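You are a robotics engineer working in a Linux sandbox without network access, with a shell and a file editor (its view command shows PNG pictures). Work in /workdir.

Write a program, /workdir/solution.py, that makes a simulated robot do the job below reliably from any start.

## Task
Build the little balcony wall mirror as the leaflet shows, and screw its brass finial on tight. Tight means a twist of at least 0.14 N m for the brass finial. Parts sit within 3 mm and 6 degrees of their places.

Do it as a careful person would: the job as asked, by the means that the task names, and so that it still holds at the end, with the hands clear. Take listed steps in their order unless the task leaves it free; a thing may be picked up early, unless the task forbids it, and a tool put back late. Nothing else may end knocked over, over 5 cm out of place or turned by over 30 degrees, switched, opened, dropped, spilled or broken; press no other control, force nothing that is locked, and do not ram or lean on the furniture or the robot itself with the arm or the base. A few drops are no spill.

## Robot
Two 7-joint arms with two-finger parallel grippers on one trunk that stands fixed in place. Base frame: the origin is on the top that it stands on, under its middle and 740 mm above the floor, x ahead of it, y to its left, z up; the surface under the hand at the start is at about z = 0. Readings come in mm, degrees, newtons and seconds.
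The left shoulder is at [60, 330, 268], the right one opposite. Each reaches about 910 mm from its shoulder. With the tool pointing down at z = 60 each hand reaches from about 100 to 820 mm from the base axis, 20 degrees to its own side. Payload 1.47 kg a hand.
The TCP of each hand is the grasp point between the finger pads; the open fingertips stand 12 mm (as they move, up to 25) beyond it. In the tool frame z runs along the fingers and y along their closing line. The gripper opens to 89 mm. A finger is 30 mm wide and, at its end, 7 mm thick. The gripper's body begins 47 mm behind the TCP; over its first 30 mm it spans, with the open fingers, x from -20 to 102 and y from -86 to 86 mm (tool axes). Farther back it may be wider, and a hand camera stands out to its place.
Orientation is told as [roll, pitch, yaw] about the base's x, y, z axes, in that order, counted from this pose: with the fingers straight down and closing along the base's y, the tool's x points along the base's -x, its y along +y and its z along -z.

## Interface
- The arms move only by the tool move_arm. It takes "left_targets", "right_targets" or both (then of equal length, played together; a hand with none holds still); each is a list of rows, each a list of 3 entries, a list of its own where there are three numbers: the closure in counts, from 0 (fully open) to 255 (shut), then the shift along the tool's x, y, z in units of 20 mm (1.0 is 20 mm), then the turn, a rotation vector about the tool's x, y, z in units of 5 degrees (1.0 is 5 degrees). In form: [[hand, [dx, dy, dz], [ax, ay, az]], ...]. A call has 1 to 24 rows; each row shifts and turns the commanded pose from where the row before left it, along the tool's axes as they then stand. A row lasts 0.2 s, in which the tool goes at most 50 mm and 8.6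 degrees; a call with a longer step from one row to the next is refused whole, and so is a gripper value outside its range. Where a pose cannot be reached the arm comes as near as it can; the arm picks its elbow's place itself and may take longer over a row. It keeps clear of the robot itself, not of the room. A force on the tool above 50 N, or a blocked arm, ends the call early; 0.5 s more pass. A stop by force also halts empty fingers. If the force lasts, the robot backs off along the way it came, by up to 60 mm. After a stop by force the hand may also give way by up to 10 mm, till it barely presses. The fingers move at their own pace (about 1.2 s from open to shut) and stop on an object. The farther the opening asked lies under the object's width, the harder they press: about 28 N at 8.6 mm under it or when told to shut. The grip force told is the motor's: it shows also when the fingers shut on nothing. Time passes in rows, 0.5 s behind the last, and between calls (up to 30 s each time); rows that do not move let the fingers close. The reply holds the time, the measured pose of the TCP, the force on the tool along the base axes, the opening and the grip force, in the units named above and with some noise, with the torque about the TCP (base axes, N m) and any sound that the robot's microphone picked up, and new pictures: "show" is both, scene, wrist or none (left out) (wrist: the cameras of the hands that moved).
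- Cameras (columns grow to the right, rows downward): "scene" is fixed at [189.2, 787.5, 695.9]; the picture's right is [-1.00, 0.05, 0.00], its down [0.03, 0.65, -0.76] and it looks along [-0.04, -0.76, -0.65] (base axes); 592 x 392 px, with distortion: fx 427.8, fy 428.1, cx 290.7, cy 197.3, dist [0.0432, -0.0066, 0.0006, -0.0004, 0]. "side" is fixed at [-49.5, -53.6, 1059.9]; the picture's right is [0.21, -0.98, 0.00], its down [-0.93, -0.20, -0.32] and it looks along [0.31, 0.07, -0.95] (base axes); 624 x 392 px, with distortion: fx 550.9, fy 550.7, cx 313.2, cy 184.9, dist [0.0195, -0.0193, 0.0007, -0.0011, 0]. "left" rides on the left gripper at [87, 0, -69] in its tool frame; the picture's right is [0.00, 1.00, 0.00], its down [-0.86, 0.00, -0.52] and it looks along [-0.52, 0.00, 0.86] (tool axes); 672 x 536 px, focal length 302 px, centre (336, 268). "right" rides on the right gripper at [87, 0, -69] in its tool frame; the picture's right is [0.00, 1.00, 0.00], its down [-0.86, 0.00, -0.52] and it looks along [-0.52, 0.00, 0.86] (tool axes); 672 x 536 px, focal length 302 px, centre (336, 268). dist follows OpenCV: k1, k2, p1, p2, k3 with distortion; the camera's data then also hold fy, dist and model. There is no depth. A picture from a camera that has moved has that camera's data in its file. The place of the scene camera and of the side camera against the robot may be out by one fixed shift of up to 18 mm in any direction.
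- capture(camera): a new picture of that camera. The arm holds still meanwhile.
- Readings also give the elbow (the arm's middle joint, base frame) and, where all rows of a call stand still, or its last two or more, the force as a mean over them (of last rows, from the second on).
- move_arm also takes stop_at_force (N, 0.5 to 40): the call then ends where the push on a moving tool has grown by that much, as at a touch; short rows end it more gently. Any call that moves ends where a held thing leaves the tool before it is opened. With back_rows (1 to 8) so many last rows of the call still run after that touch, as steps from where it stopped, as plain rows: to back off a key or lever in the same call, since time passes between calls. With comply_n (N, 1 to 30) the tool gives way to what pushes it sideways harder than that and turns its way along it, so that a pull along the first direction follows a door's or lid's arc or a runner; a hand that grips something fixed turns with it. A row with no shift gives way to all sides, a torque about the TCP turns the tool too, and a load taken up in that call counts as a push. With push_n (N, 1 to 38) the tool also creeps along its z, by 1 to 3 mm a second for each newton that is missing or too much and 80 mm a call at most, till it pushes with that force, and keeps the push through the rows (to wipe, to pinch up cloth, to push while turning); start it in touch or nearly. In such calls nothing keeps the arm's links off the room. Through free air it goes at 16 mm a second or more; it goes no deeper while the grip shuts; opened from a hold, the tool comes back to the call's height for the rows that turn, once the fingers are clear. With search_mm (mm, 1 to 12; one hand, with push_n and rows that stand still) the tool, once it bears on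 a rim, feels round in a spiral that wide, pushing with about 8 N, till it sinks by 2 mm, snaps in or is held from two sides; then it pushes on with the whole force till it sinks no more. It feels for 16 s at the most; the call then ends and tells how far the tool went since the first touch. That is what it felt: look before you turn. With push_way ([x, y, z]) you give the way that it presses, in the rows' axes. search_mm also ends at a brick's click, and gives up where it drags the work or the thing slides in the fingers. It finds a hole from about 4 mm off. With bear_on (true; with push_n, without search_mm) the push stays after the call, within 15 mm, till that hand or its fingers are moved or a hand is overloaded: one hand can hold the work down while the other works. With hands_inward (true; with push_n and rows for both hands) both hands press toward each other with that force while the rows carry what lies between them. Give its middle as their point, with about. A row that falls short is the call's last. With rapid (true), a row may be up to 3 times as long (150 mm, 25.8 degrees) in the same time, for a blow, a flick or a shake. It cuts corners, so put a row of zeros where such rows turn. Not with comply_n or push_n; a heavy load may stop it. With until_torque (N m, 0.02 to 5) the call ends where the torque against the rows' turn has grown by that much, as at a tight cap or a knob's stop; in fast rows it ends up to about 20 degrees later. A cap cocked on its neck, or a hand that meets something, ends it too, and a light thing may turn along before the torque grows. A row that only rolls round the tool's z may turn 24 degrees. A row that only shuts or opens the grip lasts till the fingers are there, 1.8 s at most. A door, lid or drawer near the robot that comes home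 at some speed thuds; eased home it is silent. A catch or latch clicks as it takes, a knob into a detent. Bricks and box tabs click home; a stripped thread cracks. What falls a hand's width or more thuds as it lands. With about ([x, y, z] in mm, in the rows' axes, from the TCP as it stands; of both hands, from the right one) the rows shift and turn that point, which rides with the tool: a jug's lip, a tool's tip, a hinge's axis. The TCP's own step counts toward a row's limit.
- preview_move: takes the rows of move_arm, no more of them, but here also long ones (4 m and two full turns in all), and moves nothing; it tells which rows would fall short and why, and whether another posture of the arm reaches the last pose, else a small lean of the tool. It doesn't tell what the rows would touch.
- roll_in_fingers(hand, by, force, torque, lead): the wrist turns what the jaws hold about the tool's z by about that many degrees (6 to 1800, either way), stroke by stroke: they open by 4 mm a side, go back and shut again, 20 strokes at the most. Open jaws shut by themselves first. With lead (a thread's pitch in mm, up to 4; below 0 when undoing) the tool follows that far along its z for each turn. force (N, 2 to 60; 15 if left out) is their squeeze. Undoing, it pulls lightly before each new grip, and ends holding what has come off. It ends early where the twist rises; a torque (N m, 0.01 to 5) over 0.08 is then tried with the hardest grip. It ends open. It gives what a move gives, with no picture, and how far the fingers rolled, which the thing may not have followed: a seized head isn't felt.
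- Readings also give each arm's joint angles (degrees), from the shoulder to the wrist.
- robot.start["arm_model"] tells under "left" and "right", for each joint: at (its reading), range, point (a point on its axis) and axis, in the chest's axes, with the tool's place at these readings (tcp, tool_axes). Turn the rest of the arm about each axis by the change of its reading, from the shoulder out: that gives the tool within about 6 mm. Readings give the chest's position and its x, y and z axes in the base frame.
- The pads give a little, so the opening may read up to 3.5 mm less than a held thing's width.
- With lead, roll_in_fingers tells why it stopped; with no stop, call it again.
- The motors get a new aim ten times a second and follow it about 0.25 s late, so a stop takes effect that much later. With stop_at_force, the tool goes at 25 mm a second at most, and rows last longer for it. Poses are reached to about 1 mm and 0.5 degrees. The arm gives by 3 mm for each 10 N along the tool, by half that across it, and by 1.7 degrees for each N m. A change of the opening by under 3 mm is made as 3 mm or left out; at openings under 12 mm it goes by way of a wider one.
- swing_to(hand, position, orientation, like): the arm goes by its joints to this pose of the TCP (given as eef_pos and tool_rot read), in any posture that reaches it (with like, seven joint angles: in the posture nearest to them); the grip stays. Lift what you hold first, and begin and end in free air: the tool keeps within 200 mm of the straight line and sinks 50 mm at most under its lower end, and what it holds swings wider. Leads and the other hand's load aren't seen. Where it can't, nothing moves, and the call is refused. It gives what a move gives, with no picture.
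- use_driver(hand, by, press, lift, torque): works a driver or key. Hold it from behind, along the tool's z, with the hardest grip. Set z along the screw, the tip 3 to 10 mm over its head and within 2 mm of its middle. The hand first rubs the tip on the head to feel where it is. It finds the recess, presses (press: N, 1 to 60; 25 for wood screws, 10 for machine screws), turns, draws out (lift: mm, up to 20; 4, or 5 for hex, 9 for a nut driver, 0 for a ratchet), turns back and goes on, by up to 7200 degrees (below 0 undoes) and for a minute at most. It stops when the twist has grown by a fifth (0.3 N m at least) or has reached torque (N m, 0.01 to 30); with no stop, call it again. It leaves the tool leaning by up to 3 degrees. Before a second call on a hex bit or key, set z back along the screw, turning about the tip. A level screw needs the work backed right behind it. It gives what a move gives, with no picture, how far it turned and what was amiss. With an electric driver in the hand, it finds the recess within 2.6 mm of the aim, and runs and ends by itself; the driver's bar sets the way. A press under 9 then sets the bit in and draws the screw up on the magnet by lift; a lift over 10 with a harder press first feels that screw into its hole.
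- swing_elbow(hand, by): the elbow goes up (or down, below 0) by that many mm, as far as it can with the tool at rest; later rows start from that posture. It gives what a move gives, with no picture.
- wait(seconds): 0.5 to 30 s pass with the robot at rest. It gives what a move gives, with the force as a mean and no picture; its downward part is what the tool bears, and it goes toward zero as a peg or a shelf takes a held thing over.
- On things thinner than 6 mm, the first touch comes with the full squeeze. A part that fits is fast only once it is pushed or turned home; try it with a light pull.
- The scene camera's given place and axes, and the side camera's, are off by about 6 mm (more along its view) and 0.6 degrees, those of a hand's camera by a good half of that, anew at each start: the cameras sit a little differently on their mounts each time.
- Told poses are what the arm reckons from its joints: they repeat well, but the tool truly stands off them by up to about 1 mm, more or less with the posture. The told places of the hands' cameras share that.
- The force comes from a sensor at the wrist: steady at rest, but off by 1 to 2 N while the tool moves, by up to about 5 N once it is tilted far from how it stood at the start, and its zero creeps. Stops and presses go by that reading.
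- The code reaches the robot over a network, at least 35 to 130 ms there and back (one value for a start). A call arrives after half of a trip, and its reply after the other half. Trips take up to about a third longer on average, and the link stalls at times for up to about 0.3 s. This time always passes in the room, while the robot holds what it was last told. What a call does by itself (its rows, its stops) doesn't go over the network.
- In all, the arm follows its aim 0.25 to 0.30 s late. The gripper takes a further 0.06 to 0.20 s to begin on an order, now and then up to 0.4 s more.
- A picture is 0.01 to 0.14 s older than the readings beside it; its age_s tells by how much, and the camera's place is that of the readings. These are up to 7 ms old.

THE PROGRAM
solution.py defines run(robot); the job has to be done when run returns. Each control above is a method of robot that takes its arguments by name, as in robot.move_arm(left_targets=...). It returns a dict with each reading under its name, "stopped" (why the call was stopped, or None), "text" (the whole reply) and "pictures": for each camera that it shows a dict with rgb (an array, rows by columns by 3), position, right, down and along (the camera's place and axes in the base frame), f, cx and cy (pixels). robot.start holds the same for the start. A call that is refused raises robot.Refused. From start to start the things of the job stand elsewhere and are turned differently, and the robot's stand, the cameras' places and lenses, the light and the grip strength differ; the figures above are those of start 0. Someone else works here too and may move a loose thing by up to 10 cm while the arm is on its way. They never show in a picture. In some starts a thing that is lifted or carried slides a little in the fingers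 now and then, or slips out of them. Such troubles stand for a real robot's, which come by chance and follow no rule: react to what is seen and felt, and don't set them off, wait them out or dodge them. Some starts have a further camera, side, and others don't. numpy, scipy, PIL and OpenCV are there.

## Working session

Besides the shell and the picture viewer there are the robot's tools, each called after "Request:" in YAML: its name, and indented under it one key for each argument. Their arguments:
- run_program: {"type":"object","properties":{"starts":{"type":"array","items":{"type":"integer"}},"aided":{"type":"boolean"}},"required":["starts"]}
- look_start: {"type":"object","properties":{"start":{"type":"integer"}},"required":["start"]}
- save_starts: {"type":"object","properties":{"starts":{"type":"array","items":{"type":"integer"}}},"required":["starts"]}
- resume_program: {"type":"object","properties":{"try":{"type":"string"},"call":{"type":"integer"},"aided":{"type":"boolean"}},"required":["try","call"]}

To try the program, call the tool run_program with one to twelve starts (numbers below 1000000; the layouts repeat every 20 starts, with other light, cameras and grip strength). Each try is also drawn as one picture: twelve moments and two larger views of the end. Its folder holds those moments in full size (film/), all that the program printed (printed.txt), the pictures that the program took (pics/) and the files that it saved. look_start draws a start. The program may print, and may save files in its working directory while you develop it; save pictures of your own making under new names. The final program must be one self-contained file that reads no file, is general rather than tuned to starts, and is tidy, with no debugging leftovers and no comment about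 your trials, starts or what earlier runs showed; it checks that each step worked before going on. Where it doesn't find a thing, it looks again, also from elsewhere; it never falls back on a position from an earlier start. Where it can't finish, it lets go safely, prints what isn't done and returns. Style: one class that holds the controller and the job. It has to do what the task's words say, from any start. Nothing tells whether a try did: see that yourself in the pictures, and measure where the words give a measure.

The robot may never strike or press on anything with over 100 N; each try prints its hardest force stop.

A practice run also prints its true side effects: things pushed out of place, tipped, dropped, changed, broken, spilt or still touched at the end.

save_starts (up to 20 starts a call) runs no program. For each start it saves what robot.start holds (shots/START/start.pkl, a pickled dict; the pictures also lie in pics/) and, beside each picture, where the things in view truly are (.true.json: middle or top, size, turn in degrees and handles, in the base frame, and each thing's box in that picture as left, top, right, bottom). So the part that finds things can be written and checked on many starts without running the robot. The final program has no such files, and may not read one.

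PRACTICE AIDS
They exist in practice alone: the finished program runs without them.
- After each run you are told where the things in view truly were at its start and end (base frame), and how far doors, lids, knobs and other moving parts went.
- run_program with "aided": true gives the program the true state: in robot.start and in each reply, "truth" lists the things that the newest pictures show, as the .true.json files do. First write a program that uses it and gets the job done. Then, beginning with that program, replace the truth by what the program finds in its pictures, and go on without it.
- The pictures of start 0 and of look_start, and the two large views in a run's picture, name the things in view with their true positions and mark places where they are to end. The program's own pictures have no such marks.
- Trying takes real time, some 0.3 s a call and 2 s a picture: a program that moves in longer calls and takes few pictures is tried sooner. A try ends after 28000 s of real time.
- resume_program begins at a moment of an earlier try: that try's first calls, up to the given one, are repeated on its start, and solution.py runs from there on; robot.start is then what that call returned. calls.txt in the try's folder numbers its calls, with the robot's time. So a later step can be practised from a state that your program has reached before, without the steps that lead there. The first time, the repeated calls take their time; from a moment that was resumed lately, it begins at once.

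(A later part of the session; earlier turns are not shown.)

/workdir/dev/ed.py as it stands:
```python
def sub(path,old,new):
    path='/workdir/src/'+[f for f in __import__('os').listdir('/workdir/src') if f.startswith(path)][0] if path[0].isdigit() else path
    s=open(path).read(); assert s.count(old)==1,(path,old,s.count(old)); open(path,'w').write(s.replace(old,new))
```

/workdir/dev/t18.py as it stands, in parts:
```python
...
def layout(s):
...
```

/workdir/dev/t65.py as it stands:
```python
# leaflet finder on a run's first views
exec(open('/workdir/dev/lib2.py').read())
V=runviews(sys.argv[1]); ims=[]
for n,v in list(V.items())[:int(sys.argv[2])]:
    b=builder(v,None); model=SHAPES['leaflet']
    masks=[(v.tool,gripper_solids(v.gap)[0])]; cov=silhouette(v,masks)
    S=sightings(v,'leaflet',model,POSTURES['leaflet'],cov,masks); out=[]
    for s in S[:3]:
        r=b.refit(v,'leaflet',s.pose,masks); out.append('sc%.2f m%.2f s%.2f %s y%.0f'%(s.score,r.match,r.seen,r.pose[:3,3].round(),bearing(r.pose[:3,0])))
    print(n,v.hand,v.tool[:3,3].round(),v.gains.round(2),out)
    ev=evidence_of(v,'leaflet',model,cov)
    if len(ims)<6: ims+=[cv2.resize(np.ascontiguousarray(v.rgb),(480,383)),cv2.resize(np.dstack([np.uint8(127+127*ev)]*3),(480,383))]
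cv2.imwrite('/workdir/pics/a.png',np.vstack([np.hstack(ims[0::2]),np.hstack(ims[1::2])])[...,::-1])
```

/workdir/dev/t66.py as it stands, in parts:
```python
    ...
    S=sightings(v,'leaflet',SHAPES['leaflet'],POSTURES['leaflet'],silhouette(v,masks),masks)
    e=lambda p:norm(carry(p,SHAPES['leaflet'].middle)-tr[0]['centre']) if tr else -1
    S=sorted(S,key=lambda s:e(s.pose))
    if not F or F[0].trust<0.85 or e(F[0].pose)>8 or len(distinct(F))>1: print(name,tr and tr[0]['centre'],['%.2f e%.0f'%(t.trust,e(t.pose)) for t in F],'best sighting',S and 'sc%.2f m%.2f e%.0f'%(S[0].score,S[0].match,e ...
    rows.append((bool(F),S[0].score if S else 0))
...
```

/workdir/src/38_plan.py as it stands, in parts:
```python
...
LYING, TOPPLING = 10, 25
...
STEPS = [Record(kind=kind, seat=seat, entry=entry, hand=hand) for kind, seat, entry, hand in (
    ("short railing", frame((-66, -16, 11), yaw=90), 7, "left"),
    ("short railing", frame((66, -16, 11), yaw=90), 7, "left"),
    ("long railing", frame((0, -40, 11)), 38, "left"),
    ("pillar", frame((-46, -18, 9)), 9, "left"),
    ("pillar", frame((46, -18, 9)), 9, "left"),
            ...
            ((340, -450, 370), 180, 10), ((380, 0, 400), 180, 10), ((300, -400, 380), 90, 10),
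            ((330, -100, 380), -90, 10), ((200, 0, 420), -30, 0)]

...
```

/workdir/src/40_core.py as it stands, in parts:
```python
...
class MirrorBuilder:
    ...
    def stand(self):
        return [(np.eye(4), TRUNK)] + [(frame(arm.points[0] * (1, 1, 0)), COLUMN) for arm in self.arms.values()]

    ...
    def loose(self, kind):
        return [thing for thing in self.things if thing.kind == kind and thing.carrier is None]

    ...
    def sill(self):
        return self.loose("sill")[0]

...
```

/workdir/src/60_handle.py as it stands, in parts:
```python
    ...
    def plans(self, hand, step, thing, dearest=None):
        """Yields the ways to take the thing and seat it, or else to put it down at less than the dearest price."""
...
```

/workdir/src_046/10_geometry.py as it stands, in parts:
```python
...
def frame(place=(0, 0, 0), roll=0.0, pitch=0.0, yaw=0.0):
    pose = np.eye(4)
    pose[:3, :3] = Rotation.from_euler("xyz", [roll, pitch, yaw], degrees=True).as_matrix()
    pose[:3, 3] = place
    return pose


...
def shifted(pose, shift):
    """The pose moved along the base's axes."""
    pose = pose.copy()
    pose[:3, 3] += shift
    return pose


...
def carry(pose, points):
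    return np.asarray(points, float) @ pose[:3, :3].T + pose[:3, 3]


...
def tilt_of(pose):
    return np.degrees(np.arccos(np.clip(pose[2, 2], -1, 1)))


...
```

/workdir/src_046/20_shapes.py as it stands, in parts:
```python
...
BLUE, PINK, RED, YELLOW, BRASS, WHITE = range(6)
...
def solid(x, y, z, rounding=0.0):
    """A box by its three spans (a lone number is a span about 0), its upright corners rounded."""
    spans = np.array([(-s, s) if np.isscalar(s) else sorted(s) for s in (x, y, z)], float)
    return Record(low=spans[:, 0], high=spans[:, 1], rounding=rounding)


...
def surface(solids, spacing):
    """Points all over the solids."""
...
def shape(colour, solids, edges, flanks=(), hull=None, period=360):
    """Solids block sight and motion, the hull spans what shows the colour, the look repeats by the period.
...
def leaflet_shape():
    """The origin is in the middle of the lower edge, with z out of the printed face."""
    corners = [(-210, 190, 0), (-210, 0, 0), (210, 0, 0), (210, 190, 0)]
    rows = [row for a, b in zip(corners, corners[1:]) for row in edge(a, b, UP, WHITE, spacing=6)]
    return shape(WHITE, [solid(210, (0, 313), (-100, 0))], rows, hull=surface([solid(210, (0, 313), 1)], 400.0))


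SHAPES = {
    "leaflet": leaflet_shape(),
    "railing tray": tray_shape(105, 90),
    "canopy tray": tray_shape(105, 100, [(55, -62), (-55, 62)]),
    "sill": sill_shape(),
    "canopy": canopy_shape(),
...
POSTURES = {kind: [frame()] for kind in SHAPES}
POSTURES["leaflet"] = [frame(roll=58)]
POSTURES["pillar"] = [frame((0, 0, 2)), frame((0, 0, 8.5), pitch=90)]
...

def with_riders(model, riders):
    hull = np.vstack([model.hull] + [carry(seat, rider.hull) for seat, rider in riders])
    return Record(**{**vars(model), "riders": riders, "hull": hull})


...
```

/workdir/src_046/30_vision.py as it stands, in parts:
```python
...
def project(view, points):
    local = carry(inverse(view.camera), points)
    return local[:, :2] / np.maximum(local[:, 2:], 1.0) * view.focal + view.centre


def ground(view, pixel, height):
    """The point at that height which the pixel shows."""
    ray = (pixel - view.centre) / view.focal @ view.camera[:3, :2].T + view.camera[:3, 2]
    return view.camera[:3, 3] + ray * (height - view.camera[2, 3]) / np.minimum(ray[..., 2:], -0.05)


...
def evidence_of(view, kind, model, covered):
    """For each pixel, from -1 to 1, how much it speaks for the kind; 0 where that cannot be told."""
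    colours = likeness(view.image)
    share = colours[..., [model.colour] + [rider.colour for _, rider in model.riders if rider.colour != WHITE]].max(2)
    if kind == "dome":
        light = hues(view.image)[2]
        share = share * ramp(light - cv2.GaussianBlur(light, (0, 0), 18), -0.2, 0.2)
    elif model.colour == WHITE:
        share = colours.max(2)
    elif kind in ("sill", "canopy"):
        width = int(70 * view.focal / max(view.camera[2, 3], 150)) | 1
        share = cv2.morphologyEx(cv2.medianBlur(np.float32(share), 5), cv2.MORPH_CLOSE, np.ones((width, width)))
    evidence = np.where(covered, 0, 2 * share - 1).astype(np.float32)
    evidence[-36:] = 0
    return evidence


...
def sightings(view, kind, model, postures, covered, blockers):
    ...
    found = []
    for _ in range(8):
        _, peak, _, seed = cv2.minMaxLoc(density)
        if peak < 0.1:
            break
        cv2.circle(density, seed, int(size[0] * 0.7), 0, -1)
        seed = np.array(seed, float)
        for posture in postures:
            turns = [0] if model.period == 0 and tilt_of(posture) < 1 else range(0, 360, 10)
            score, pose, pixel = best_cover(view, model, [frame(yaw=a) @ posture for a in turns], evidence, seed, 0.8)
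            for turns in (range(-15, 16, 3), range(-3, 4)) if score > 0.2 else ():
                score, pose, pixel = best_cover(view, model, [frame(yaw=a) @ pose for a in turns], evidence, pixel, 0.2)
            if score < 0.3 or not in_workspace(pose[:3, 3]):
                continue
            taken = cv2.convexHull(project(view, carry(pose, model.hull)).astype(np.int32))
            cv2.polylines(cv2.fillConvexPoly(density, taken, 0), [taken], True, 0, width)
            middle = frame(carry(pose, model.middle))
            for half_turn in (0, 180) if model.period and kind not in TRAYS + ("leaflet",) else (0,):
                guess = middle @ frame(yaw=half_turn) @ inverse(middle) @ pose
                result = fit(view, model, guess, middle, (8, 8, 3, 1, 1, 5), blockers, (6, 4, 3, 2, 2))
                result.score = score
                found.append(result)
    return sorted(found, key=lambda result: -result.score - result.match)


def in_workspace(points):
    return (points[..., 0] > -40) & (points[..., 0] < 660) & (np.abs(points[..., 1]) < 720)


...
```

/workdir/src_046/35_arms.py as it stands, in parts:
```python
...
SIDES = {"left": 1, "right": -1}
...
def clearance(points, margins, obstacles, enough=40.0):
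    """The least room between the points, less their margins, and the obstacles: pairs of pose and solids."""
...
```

```bash
cd /workdir && cat > /tmp/e3.py <<'EOF'
exec(open('/workdir/dev/ed.py').read())
sub('20','''    return shape(WHITE, [solid(210, (0, 313), (-100, 0))], rows, hull=surface([solid(210, (0, 313), 1)], 400.0))''',
'''    return shape(WHITE, [solid(210, (-4, 300), (-100, 0))], rows, hull=surface([solid(210, (0, 300), 1)], 400.0))''')
sub('20','[frame(roll=58)]','[frame((0, 0, 5.5), roll=60)]')
sub('30','''            taken = cv2.convexHull(project(view, carry(pose, model.hull)).astype(np.int32))
            cv2.polylines(cv2.fillConvexPoly(density, taken, 0), [taken], True, 0, width)
''','''            if kind != "leaflet":
                taken = cv2.convexHull(project(view, carry(pose, model.hull)).astype(np.int32))
                cv2.polylines(cv2.fillConvexPoly(density, taken, 0), [taken], True, 0, width)
''')
sub('38','''((330, -100, 380), -90, 10), ((200, 0, 420), -30, 0)]''','''((330, -100, 380), -90, 10), ((200, 0, 420), -30, 0), ((330, -400, 420), 0, 0)]''')
EOF
python3 /tmp/e3.py; sed -i "s/e=lambda p:norm(carry(p,SHAPES\['leaflet'\].middle)-tr\[0\]\['centre'\])/e=lambda p:norm((inverse(frame((*tr[0]['centre'][:2],0),yaw=tr[0]['yaw']))@p)[:3,3]-(0,-96.8,5.5))/; s/F\[0\].trust<0.85 or e(F\[0\].pose)>8/F[0].trust<0.95 or e(F[0].pose)>4/" dev/t66.py
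timeout 550 python3 dev/t66.py '0(32|36|38|40|46|49)' 2>&1 | grep -v 'count mis' | cut -c1-200; python3 dev/t65.py 049_start96 18 | sed -n '1p;7p;10p;11p' | cut -c1-200; grep -n 'leaflet' dev/lib.py | cut -c1-200
```

```text
032_start1 [536.0, -101.0, 133.0] [] best sighting sc0.37 m0.16 e140 0.6s
040_start61 [536.0, -101.0, 133.0] [] best sighting sc0.37 m0.26 e142 0.6s
040_start62 [492.0, -254.0, 133.0] [] best sighting sc0.35 m0.00 e451 0.5s
046_start81 [536.0, -101.0, 133.0] [] best sighting sc0.37 m0.25 e138 0.6s
049_start86 [520.0, -133.0, 133.0] [] best sighting sc0.38 m0.29 e136 0.5s
049_start96 [576.0, -456.0, 133.0] ['1.00 e6', '1.00 e6'] best sighting sc0.41 m1.00 e6 0.7s
69 found 64 scores [0.33 0.36 0.38 0.41 0.5 ]
6 right [ 260. -220.  400.] [0.91 1.   1.11] ['sc0.41 m1.00 s1.00 [ 483. -444.    9.] y-99', 'sc0.40 m1.00 s1.00 [ 483. -444.    9.] y-99', 'sc0.33 m0.14 s0.74 [ 564. -149.    5.] y-110']
28 right [ 340. -450.  370.] [0.91 1.   1.11] ['sc0.31 m0.19 s0.98 [ 211. -304.    6.] y-80']
37 right [ 330. -100.  380.] [0.91 1.   1.11] ['sc0.30 m0.18 s0.81 [184. -80.   6.] y-92', 'sc0.33 m0.15 s0.98 [ 186. -125.    6.] y-89']
40 right [200.  -0. 420.] [0.91 1.   1.11] ['sc0.36 m0.52 s0.57 [ 491. -403.    6.] y-98', 'sc0.42 m0.12 s1.00 [327. -57.   6.] y90']
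32:KIND={'mirror wall sill':'sill','short railing':'short railing','long railing':'long railing','turned pillar':'pillar','red canopy':'canopy','white dome':'dome','brass finial':'finial','balcony mir
35:    if k=='leaflet': return k,frame(np.array(t['centre'])*[1,1,0],yaw=t['yaw'])@frame((0,-96,0),roll=58)
```

```bash
cd /workdir && for r in runs/03[2-9]* runs/04[0369]*; do [ -f $r/log.txt ] && awk -v r=${r#runs/} '/==== STEP/{k=$4" "$5} /left the tool/{print r,k,$1,$3,substr($0,index($0,"->"),30); w=1} w&&/^plan/{print "      then",substr($0,1,70); w=0}' $r/log.txt; done | cut -c1-140; for s in 83 85 86 87 89; do echo == $s; grep -B3 -A1 SETBACK runs/049_start$s/log.txt | grep -v PRESS | cut -c1-230; done
```

```text
032_start18 finial t530 #444 move_arm -> [ 369.7 -560.6   46.8] F [ 
      then plan right seat finial [ 352.4 -565.4   13.7] y86.1 t112.1 0.0s 0 prev
032_start18 finial t575 #560 move_arm -> [ 393.2 -642.    88.4] F [0
      then plan right seat finial [ 404.7 -670.9    9.1] y-42.2 t90.0 0.0s 0 prev
036_start18 finial t390 #339 swing_to -> [ 331.3 -564.4  109.2] F [0
      then plan right seat finial [ 326.  -566.3   13.6] y106.3 t112.0 0.0s 0 pre
036_start20 finial t346 #316 move_arm -> [ 104.9 -179.    47.5] F [0
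      then plan right seat finial [ 116.4 -173.7    9.2] y-156.5 t90.0 0.0s 0 pre
036_start39 long railing #131 swing_to -> [354.8 139.6 141.7] F [0.3 
      then plan left seat long railing [365.2 162.4  -0.2] y90.3 t0.5 0.4s 4 prev
036_start39 finial t513 #507 swing_to -> [ 297.  -511.6   73.9] F [-
      then plan right seat finial [ 305.  -492.8    9.4] y-59.3 t89.9 0.0s 0 prev
038_start42 finial t380 #350 swing_to -> [419.2 136.8 141. ] F [1.1 
      then plan left seat finial [398.6 129.1  14.3] y76.5 t112.0 0.0s 0 previews
038_start43 short railing #618 swing_to -> [377.5 598.3 379.3] F [ 0.6
      then plan left seat short railing [377.1 473.8  -0.6] y120.7 t0.1 0.1s 4 pr
038_start55 finial t434 #407 swing_to -> [193.   -5.6 102.7] F [-0.3
      then plan left seat finial [62.2  6.  13.9] y99.3 t112.0 0.0s 0 previews No
038_start59 finial t388 #326 swing_to -> [ 244.3 -234.3   95.9] F [-
      then plan right seat finial [ 310.9 -212.4   18.5] y-141.7 t112.1 0.0s 0 pr
039_start44 canopy t429 #382 move_arm -> [ 296.8 -220.7   99.5] F [ 
      then plan right seat canopy [ 296.9 -219.1    4.1] y8.0 t0.4 0.0s 4 preview
039_start44 canopy t450 #403 move_arm -> [ 297.6 -220.2   99.1] F [ 
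      then plan right seat canopy [ 297.1 -217.5    4.1] y8.0 t0.3 0.0s 4 preview
039_start55 finial t383 #324 move_arm -> [173.7 -13.4  47.6] F [-0.3
      then plan right seat finial [159.2 -16.8   9.7] y16.2 t90.0 0.0s 0 previews
039_start57 finial t343 #311 swing_to -> [ 239.3 -425.5  102.6] F [-
      then plan right seat finial [ 265.1 -462.9   -0.1] y10.0 t0.1 0.0s 0 previe
040_start70 finial t396 #398 swing_to -> [392.1 124.5  75.4] F [-0.5
      then plan left seat finial [359.  157.5  14.1] y-165.6 t112.0 0.0s 0 previe
043_start66 short railing #92 move_arm -> [476.9 376.2  66. ] F [ 0. 
      then plan left seat short railing [447.8 401.5   3.2] y-123.1 t89.8 0.0s 0 
043_start70 long railing #245 move_arm -> [486.9 142.2  42. ] F [-0.2
      then plan left seat long railing [469.5 112.3   2.7] y-151.3 t90.0 0.0s 0 p
046_start66 long railing #236 swing_to -> [350.1  69.2 375.2] F [-0.2
      then plan left seat long railing [336.2 230.1   3.3] y79.2 t89.8 0.0s 0 pre
046_start66 long railing #265 swing_to -> [334.7 118.  378.6] F [ 0.6
      then plan left seat long railing [79.3 87.7 -0. ] y-155.5 t0.2 1.6s 4 previ
046_start75 short railing #94 swing_to -> [305.8 -56.9 212. ] F [ 1. 
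      then plan left seat short railing [279.  250.7   5.5] y-79.8 t0.1 1.0s 4 pr
046_start76 long railing #368 swing_to -> [469.9 234.3 295.5] F [-1.2
      then plan left seat long railing [471.6 294.5   2.8] y4.1 t90.0 0.0s 0 prev
046_start76 finial t809 #656 move_arm -> [ 440.6 -130.3   86.6] F [0
      then plan right seat finial [ 392.2 -100.    13.9] y-113.9 t112.0 0.0s 0 pr
046_start76 finial t868 #785 swing_to -> [436.2  85.2 171.6] F [-1.2
      then plan left seat finial [462.  167.7  14.4] y47.9 t111.9 0.0s 0 previews
046_start77 short railing #121 swing_to -> [326.2  62.7 383.7] F [0.1 
049_start75 short railing #83 move_arm -> [373.5 -67.3  89.8] F [ 0.2
      then plan left seat short railing [261.7 346.8   5.2] y-79.6 t0.1 0.4s 4 pr
049_start75 short railing #240 swing_to -> [275.  -38.3 208. ] F [ 0.6
      then plan right seat short railing [224.6 -33.1  -0.3] y-144.6 t0.1 1.2s 8 
049_start86 canopy t279 #277 move_arm -> [ 305.3 -150.3   98.7] F [0
      then plan right seat canopy [ 304.9 -150.     4.3] y-91.5 t0.4 0.0s 4 previ
049_start87 finial t358 #461 swing_to -> [225.4  13.8 162.2] F [-0.4
      then plan left seat finial [217.4  11.1  -0.1] y-0.0 t0.0 0.4s 7 previews c
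== 83
SETBACK #229 RuntimeError: the short railing does not go into its slot | add add insert wedge_in
==== STEP 0 short railing t270
== 85
#115 hold short railing m0.93 s1.00 m0.94 s1.00  [-0.5, -0.1, -0.3, -0.1, -0.0, 0.4] gap 6.1
#122 hold short railing m0.78 s1.00 m0.81 s1.00  [0.3, -0.1, 0.1, -0.2, -0.2, 0.1] gap 6.1
#122 sill True 0.92 [-0.13, -0.12, 0.45, -0.12, -0.1, -0.26] z0.78
SETBACK #123 RuntimeError: the left hand cannot come down to the seat of the short railing | add add insert line_up
==== STEP 1 short railing t144
#130 SHOW short railing m0.76 s0.74 [1.0, 0.2, -0.5, 0.4, 0.6, -0.6]
SETBACK #133 RuntimeError: the left hand finds no way to the seat of the short railing | add add insert line_up
==== STEP 1 short railing t159
== 86
#268 review right 0.6s: leal:0.92 rait:0.99 cant:0.95 sils:0.69 canc:0.93 domd:0.79 finf:0.95(e4,0,-0)
#271 review right 0.3s: leal:0.92 rait:0.99 cant:0.95 sils:0.69 canc:0.99 domd:0.81 finf:0.95(e4,0,-0)
   #277 t299 move_arm {} -> [ 305.3 -150.3   98.7] F [0.4 0.6 0.4] gap 19.8 | stopped in row 2 (right hand): the held thing left the tool; the commanded pose is now the measured one | head pan, tilt: [20.5, 65.5]
SETBACK #277 RuntimeError: the right hand is stopped on its way | add add fetch pick move
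==== STEP 5 canopy t303
== 87
#456 hold finial m0.96 s1.00 m0.96 s1.00  [-0.1, -0.0, 0.1, -0.1, -0.2, -0.0] gap 20.8
STASH thread call 456
   #461 t477 swing_to {} -> [225.4  13.8 162.2] F [-0.4 -0.1  0.1] gap 0.0 | stopped (left hand): the held thing left the tool; the commanded pose is now the measured one | heard: thud
SETBACK #461 RuntimeError: the left hand is stopped on its way | add add start_thread start_thread line_up travel swing
==== STEP 7 finial t481
== 89
plan right land finial [ 354.7 -439.3    9.3] y-161.6 t90.1 2.8s 4 previews cost 21.5 tool [ 338.4 -444.7   26.7] hd -162 lean 60 local [-17.4   0.   17.1]
plan left land finial [ 354.7 -439.3    9.3] y-161.6 t90.1 2.3s 6 previews cost 36.4 tool [ 336.4 -435.1   26.5] hd -252 lean 60 local [-10. -17.  16.]
   #425 t488 move_arm {} -> [ 338.5 -444.9  186.2] F [ 0.3 -0.3  0.1] gap 36.0 | None | right hand out of reach, approached as far as the arm can: row 1 (row 1: the arm would meet the robot's body; short by 25.0 mm and 0.0 degrees
SETBACK #425 RuntimeError: the right hand falls short | add add fetch pick travel move play
==== STEP 7 finial t492
```

```bash
cd /workdir && sed -i 's/frame((0,-96,0),roll=58)/frame((0,-96.8,5.5),roll=60)/' dev/lib.py && cat > /tmp/e4.py <<'EOF'
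exec(open('/workdir/dev/ed.py').read())
sub('30','''            if kind != "leaflet":
                taken = cv2.convexHull(project(view, carry(pose, model.hull)).astype(np.int32))
                cv2.polylines(cv2.fillConvexPoly(density, taken, 0), [taken], True, 0, width)
''','''            taken = cv2.convexHull(project(view, carry(pose, model.hull)).astype(np.int32))
            cv2.polylines(cv2.fillConvexPoly(density, taken, 0), [taken], True, 0, width)
''')
sub('30','''    elif model.colour == WHITE:
        share = colours.max(2)
''','''    elif model.colour == WHITE:
        share = colours.max(2)
        covered = covered | ~in_workspace(ground(view, np.indices(share.shape[::-1]).T, 0))
''')
sub('20','''    """The origin is in the middle of the lower edge, with z out of the printed face."""''',
'''    """The origin is in the middle of the lower edge, with z out of the printed face. Its top merges with the wall."""''')
sub('20','''hull=surface([solid(210, (0, 300), 1)], 400.0))''','''hull=surface([solid(210, (0, 190), 1)], 400.0))''')
EOF
python3 /tmp/e4.py; timeout 550 python3 dev/t66.py '0(32|36|38|40|46|49)' 2>&1 | grep -v 'count mis' | cut -c1-200; python3 dev/t65.py 049_start96 18 | sed -n '1,3p;7,11p' | cut -c1-200
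```

```text
032_start16 [576.0, -456.0, 133.0] [] best sighting sc0.36 m0.00 e52 0.7s
032_start18 [593.0, -268.0, 133.0] [] best sighting sc0.42 m0.00 e5 0.6s
032_start3 [587.0, -346.0, 133.0] [] best sighting sc0.38 m0.00 e59 0.7s
036_start16 [576.0, -456.0, 133.0] [] best sighting sc0.36 m0.10 e121 0.7s
036_start18 [593.0, -268.0, 133.0] [] best sighting sc0.41 m0.00 e6 0.7s
036_start24 [590.0, -204.0, 133.0] [] best sighting sc0.38 m0.00 e10 0.7s
036_start31 [572.0, -155.0, 133.0] [] best sighting sc0.41 m0.06 e218 0.6s
038_start43 [587.0, -346.0, 133.0] [] best sighting sc0.34 m0.12 e134 0.6s
038_start44 [590.0, -204.0, 133.0] [] best sighting sc0.40 m0.00 e10 0.7s
040_start63 [587.0, -346.0, 133.0] [] best sighting sc0.40 m0.00 e56 0.6s
040_start64 [590.0, -204.0, 133.0] [] best sighting sc0.37 m0.00 e6 0.6s
040_start71 [572.0, -155.0, 133.0] [] best sighting sc0.34 m0.06 e227 0.6s
046_start76 [576.0, -456.0, 133.0] [] best sighting sc0.35 m0.00 e12 0.6s
046_start78 [593.0, -268.0, 133.0] [] best sighting sc0.39 m0.00 e8 0.6s
049_start83 [587.0, -346.0, 133.0] [] best sighting sc0.42 m0.19 e299 0.7s
049_start84 [590.0, -204.0, 133.0] [] best sighting sc0.37 m0.00 e9 0.7s
049_start96 [576.0, -456.0, 133.0] [] best sighting sc0.36 m0.00 e13 0.6s
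69 found 52 scores [0.34 0.36 0.41 0.47 0.63]
6 right [ 260. -220.  400.] [0.91 1.   1.11] ['sc0.39 m0.31 s1.00 [ 402. -310.    6.] y-179', 'sc0.39 m0.27 s0.88 [178. -24.   6.] y-96', 'sc0.38 m0.27 s0.88 [178. -26.   6.] y-96']
9 right [ 360. -200.  370.] [0.91 1.   1.11] ['sc0.40 m0.50 s0.68 [ 556. -447.    6.] y79', 'sc0.39 m0.51 s0.69 [ 556. -447.    6.] y79', 'sc0.43 m0.27 s1.00 [ 404. -301.    6.] y91']
13 right [ 190. -230.  300.] [0.92 1.   1.11] ['sc0.36 m0.32 s0.84 [ 203. -301.    6.] y-89', 'sc0.42 m0.26 s0.79 [ 301. -273.    6.] y91', 'sc0.42 m0.26 s0.80 [ 301. -276.    6.] y91']
28 right [ 340. -450.  370.] [0.91 1.   1.11] ['sc0.41 m0.43 s0.83 [ 554. -463.    6.] y81', 'sc0.40 m0.43 s0.86 [ 552. -474.    6.] y81', 'sc0.40 m0.45 s0.83 [ 555. -456.    6.] y81']
31 right [380.   1. 400.] [0.91 1.   1.11] ['sc0.33 m0.08 s1.00 [322. 204.   6.] y107', 'sc0.33 m0.08 s1.00 [319. 204.   6.] y109']
34 right [ 299. -400.  380.] [0.91 1.   1.11] ['sc0.41 m0.36 s1.00 [ 203. -300.    6.] y-89', 'sc0.41 m0.38 s1.00 [ 203. -300.    6.] y-89', 'sc0.51 m0.10 s0.88 [344. -77.   6.] y78']
37 right [ 330. -100.  380.] [0.91 1.   1.11] ['sc0.31 m0.23 s1.00 [ 203. -287.    6.] y-90', 'sc0.37 m0.09 s1.00 [ 364. -156.    6.] y90', 'sc0.33 m0.16 s0.75 [316. -54.   6.] y86']
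40 right [200.  -0. 420.] [0.91 1.   1.11] ['sc0.50 m0.23 s1.00 [184.  23.   6.] y-97', 'sc0.49 m0.24 s1.00 [183.  18.   6.] y-97', 'sc0.48 m0.23 s1.00 [185.  32.   6.] y-97']
```

```bash
cd /workdir && cat > /tmp/e5.py <<'EOF'
exec(open('/workdir/dev/ed.py').read())
sub('30','''            turns = [0] if model.period == 0 and tilt_of(posture) < 1 else range(0, 360, 10)
''','''            turns = [0] if model.period == 0 and tilt_of(posture) < 1 else HEADINGS.get(kind, range(0, 360, 10))
''')
sub('20','''

def with_riders(''','''
# The leaflet faces the robot; all else may be turned any way.
HEADINGS = {"leaflet": range(-140, -39, 5)}


def with_riders(''')
EOF
python3 /tmp/e5.py; echo "SHAPES['leaflet'].hull=surface([solid(210,(0,300),1)],400.); SHAPES['leaflet'].middle=np.array([0,150.,0])" > /tmp/v1.py
(timeout 550 python3 dev/t66.py '0(32|36|38|40|46|49)' 2>&1 | grep -v 'count mis' | cut -c1-200 > /tmp/o1 & timeout 550 python3 dev/t66.py '0(32|36|38|40|46|49)' /tmp/v1.py 2>&1 | grep -v 'count mis' | cut -c1-200 > /tmp/o2; wait); cat /tmp/o1; echo; cat /tmp/o2
```

```text
049_start96 [576.0, -456.0, 133.0] ['1.00 e6'] best sighting sc0.39 m1.00 e6 0.5s
69 found 69 scores [0.39 0.39 0.43 0.47 0.63]

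032_start13 [540.0, -247.0, 133.0] [] best sighting sc0.33 m0.10 e190 0.4s
032_start14 [573.0, -202.0, 133.0] [] best sighting sc0.30 m0.04 e237 0.4s
032_start15 [539.0, -270.0, 133.0] [] best sighting [] 0.3s
032_start16 [576.0, -456.0, 133.0] [] best sighting sc0.33 m0.05 e434 0.4s
032_start17 [558.0, -313.0, 133.0] [] best sighting sc0.30 m0.05 e385 0.4s
032_start18 [593.0, -268.0, 133.0] [] best sighting [] 0.4s
032_start2 [493.0, -254.0, 133.0] [] best sighting sc0.31 m0.06 e93 0.4s
032_start3 [587.0, -346.0, 133.0] [] best sighting sc0.30 m0.04 e407 0.3s
032_start7 [549.0, -224.0, 133.0] [] best sighting sc0.32 m0.03 e213 0.4s
036_start14 [573.0, -202.0, 133.0] [] best sighting sc0.31 m0.09 e202 0.3s
036_start16 [576.0, -456.0, 133.0] [] best sighting sc0.34 m0.05 e431 0.3s
036_start18 [593.0, -268.0, 133.0] [] best sighting [] 0.4s
036_start20 [589.0, -231.0, 133.0] [] best sighting [] 0.3s
036_start24 [590.0, -204.0, 133.0] [] best sighting sc0.33 m0.05 e375 0.4s
036_start25 [592.0, -225.0, 133.0] [] best sighting [] 0.4s
036_start29 [570.0, -166.0, 133.0] [] best sighting sc0.38 m0.03 e270 0.3s
036_start31 [572.0, -155.0, 133.0] [] best sighting [] 0.4s
036_start39 [554.0, -220.0, 133.0] [] best sighting [] 0.4s
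036_start7 [549.0, -224.0, 133.0] [] best sighting sc0.31 m0.03 e207 0.4s
038_start41 [536.0, -101.0, 133.0] [] best sighting sc0.34 m0.05 e202 0.4s
038_start43 [587.0, -346.0, 133.0] [] best sighting sc0.30 m0.04 e406 0.4s
038_start44 [590.0, -204.0, 133.0] [] best sighting sc0.31 m0.02 e377 0.4s
038_start49 [570.0, -166.0, 133.0] [] best sighting sc0.34 m0.05 e348 0.5s
038_start50 [563.0, -248.0, 133.0] [] best sighting [] 0.4s
038_start53 [540.0, -247.0, 133.0] [] best sighting sc0.38 m0.09 e219 0.5s
038_start55 [539.0, -270.0, 133.0] [] best sighting sc0.31 m0.27 e203 0.4s
038_start57 [558.0, -313.0, 133.0] [] best sighting sc0.30 m0.05 e384 0.4s
038_start59 [554.0, -220.0, 133.0] [] best sighting [] 0.4s
040_start60 [589.0, -231.0, 133.0] [] best sighting [] 0.3s
040_start63 [587.0, -346.0, 133.0] [] best sighting [] 0.4s
040_start64 [590.0, -204.0, 133.0] [] best sighting sc0.32 m0.04 e371 0.4s
040_start65 [592.0, -224.0, 133.0] [] best sighting [] 0.3s
040_start67 [549.0, -224.0, 133.0] [] best sighting sc0.35 m0.19 e196 0.4s
040_start69 [570.0, -166.0, 133.0] [] best sighting sc0.31 m0.01 e344 0.4s
040_start70 [563.0, -248.0, 133.0] [] best sighting [] 0.3s
040_start71 [572.0, -155.0, 133.0] [] best sighting [] 0.4s
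046_start73 [540.0, -247.0, 133.0] [] best sighting sc0.34 m0.09 e186 0.4s
046_start74 [573.0, -202.0, 133.0] [] best sighting sc0.31 m0.13 e157 0.3s
046_start75 [539.0, -270.0, 133.0] [] best sighting sc0.30 m0.27 e205 0.3s
046_start76 [576.0, -456.0, 133.0] [] best sighting sc0.31 m0.06 e212 0.4s
046_start77 [558.0, -313.0, 133.0] [] best sighting [] 0.4s
046_start78 [593.0, -268.0, 133.0] [] best sighting [] 0.3s
046_start79 [554.0, -220.0, 133.0] [] best sighting sc0.33 m0.05 e239 0.4s
049_start75 [539.0, -270.0, 133.0] [] best sighting [] 0.3s
049_start79 [554.0, -220.0, 133.0] [] best sighting sc0.33 m0.05 e240 0.4s
049_start83 [587.0, -346.0, 133.0] [] best sighting sc0.32 m0.05 e406 0.4s
049_start84 [590.0, -204.0, 133.0] [] best sighting sc0.33 m0.05 e373 0.3s
049_start85 [592.0, -224.0, 133.0] [] best sighting [] 0.3s
049_start87 [549.0, -224.0, 133.0] [] best sighting sc0.31 m0.01 e203 0.3s
049_start89 [570.0, -166.0, 133.0] [] best sighting sc0.32 m0.03 e345 0.3s
049_start90 [563.0, -248.0, 133.0] [] best sighting [] 0.3s
049_start96 [576.0, -456.0, 133.0] [] best sighting sc0.35 m0.04 e424 0.3s
69 found 17 scores [0.   0.   0.   0.32 0.4 ]
```

```bash
cd /workdir && cat dev/t43.py | head -30; cat > dev/t68.py <<'EOF'
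# where can a finial near the robot's stand be taken?
exec(open("/workdir/dev/t30.py").read().split("\nif __name__")[0])
b=layout(2); b.table_end=-700; th=b.loose('finial')[0]; b.things=[t for t in b.things if t.kind in('finial','sill','leaflet')]
b.sill.pose=frame((330,90,0),yaw=80); rng=np.random.default_rng(0)
for y in range(0,-301,-30):
    row=''
    for x in range(10,161,30):
        o=''
        for P,yaw in ((1,0),(1,90),(2,45),(2,135),(2,225),(2,315)):
            R=frame(yaw=yaw)@POSTURES['finial'][P]; th.pose=shifted(R,np.r_[(x,y)-carry(R,SHAPES['finial'].middle)[:2],0])
            if clearance(carry(th.pose,SHAPES['finial'].points),0.,b.stand())<0: o+=' '; continue
            o+='.X'[not any(next(b.plans(h,STEPS[7],th,TOPPLING),None) for h in SIDES)]
        row+=o+'|'
    print('%5d'%y,row,flush=True)
EOF
timeout 560 python3 dev/t68.py
```

```text
# replay of the railing search over the survey and the first pick views; 'bad' starts from the false company
exec(open('/workdir/dev/lib2.py').read())
def verdict(b,truth):
    T=[x for x in truth if x['name'] in RAILINGS]; o=''
    for t in sorted(sum(map(b.loose,RAILINGS),[]),key=lambda t:t.kind):
        c=carry(t.pose,SHAPES[t.kind].middle); x=min([x for x in T if x['name']==t.kind],key=lambda x:norm(c-x['centre']))
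        e=norm(c-x['centre']); flip=t.kind[0]=='s' and abs(wrapped(bearing(t.pose[:3,0])-x['yaw']))>20
        o+=t.kind[0].upper()+'(%.0f,%.2f,%.1f)'%(e,t.trust,getattr(t,'merit',0)) if e>12 else 'f' if flip else '.'
    return o
def one(run):
    V=pickle.load(open('/workdir/runs/%s/views.pkl'%run,'rb'))
    ns=[n for n,d in (V or {}).items() if 'after' in d and 'readings' in d]
    ns=list(itertools.takewhile(lambda n:not any(c for k,p,c,t in V[n]['after']),ns))[:20]
    if len(ns)<10: return
    V=runviews(run,ns); truth={}
    for v in V.values():
        for x in v.truth or []:
            if x['name'] in RAILINGS: truth[(x['name'],round(x['centre'][0]/15),round(x['centre'][1]/15))]=x
    truth=list(truth.values())
    if len(truth)<3: return
    last=V[ns[-1]]; b=builder(last,'after'); good=[t for t in b.things if t.kind in RAILINGS]; b.things=[t for t in b.things if t.kind not in RAILINGS]
    out=[]; t0=time.time()
    for n in ns:
        b.readings.update(V[n].readings); b.review(V[n],[RAILINGS]); out.append(verdict(b,truth))
    dt=time.time()-t0; bad=[]
    L=[t for t in b.loose('long railing')]; S=b.loose('short railing')
    if len(L)==1 and len(S)==2 and out[-1]=='...':
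        L=L[0]; mid=(S[0].pose[:3,3]+S[1].pose[:3,3])/2
        b.things=[t for t in b.things if t.kind not in RAILINGS]+[Record(kind=k,pose=p,carrier=None,trust=0.86,lead=0.0,close=False) for k,p in
            (('long railing',shifted(L.pose,mid-L.pose[:3,3])@frame((6,0,0))),('short railing',L.pose@frame((42,0,0))),('short railing',L.pose@frame((-42,0,0),yaw=180)))]
    0       |      |XXXXXX|X.XXXX|......|......|
  -30       |      |XXXXXX|X.XXXX|......|......|
  -60 X X   |X.XXXX|X.XXXX|..XXX.|......|......|
  -90 ......|......|....X.|......|......|......|
 -120 ......|......|......|......|......|......|
 -150 ......|......|......|......|......|......|
 -180 ......|......|......|......|......|......|
 -210 ....XX|....XX|....XX|....XX|....XX|......|
 -240 ....XX|.XXXXX|.XXXXX|....XX|...XXX|....X.|
 -270 X X X |      |      |      |X.XXXX|...XX.|
 -300       |      |      |      |   X  |...XX.|
```

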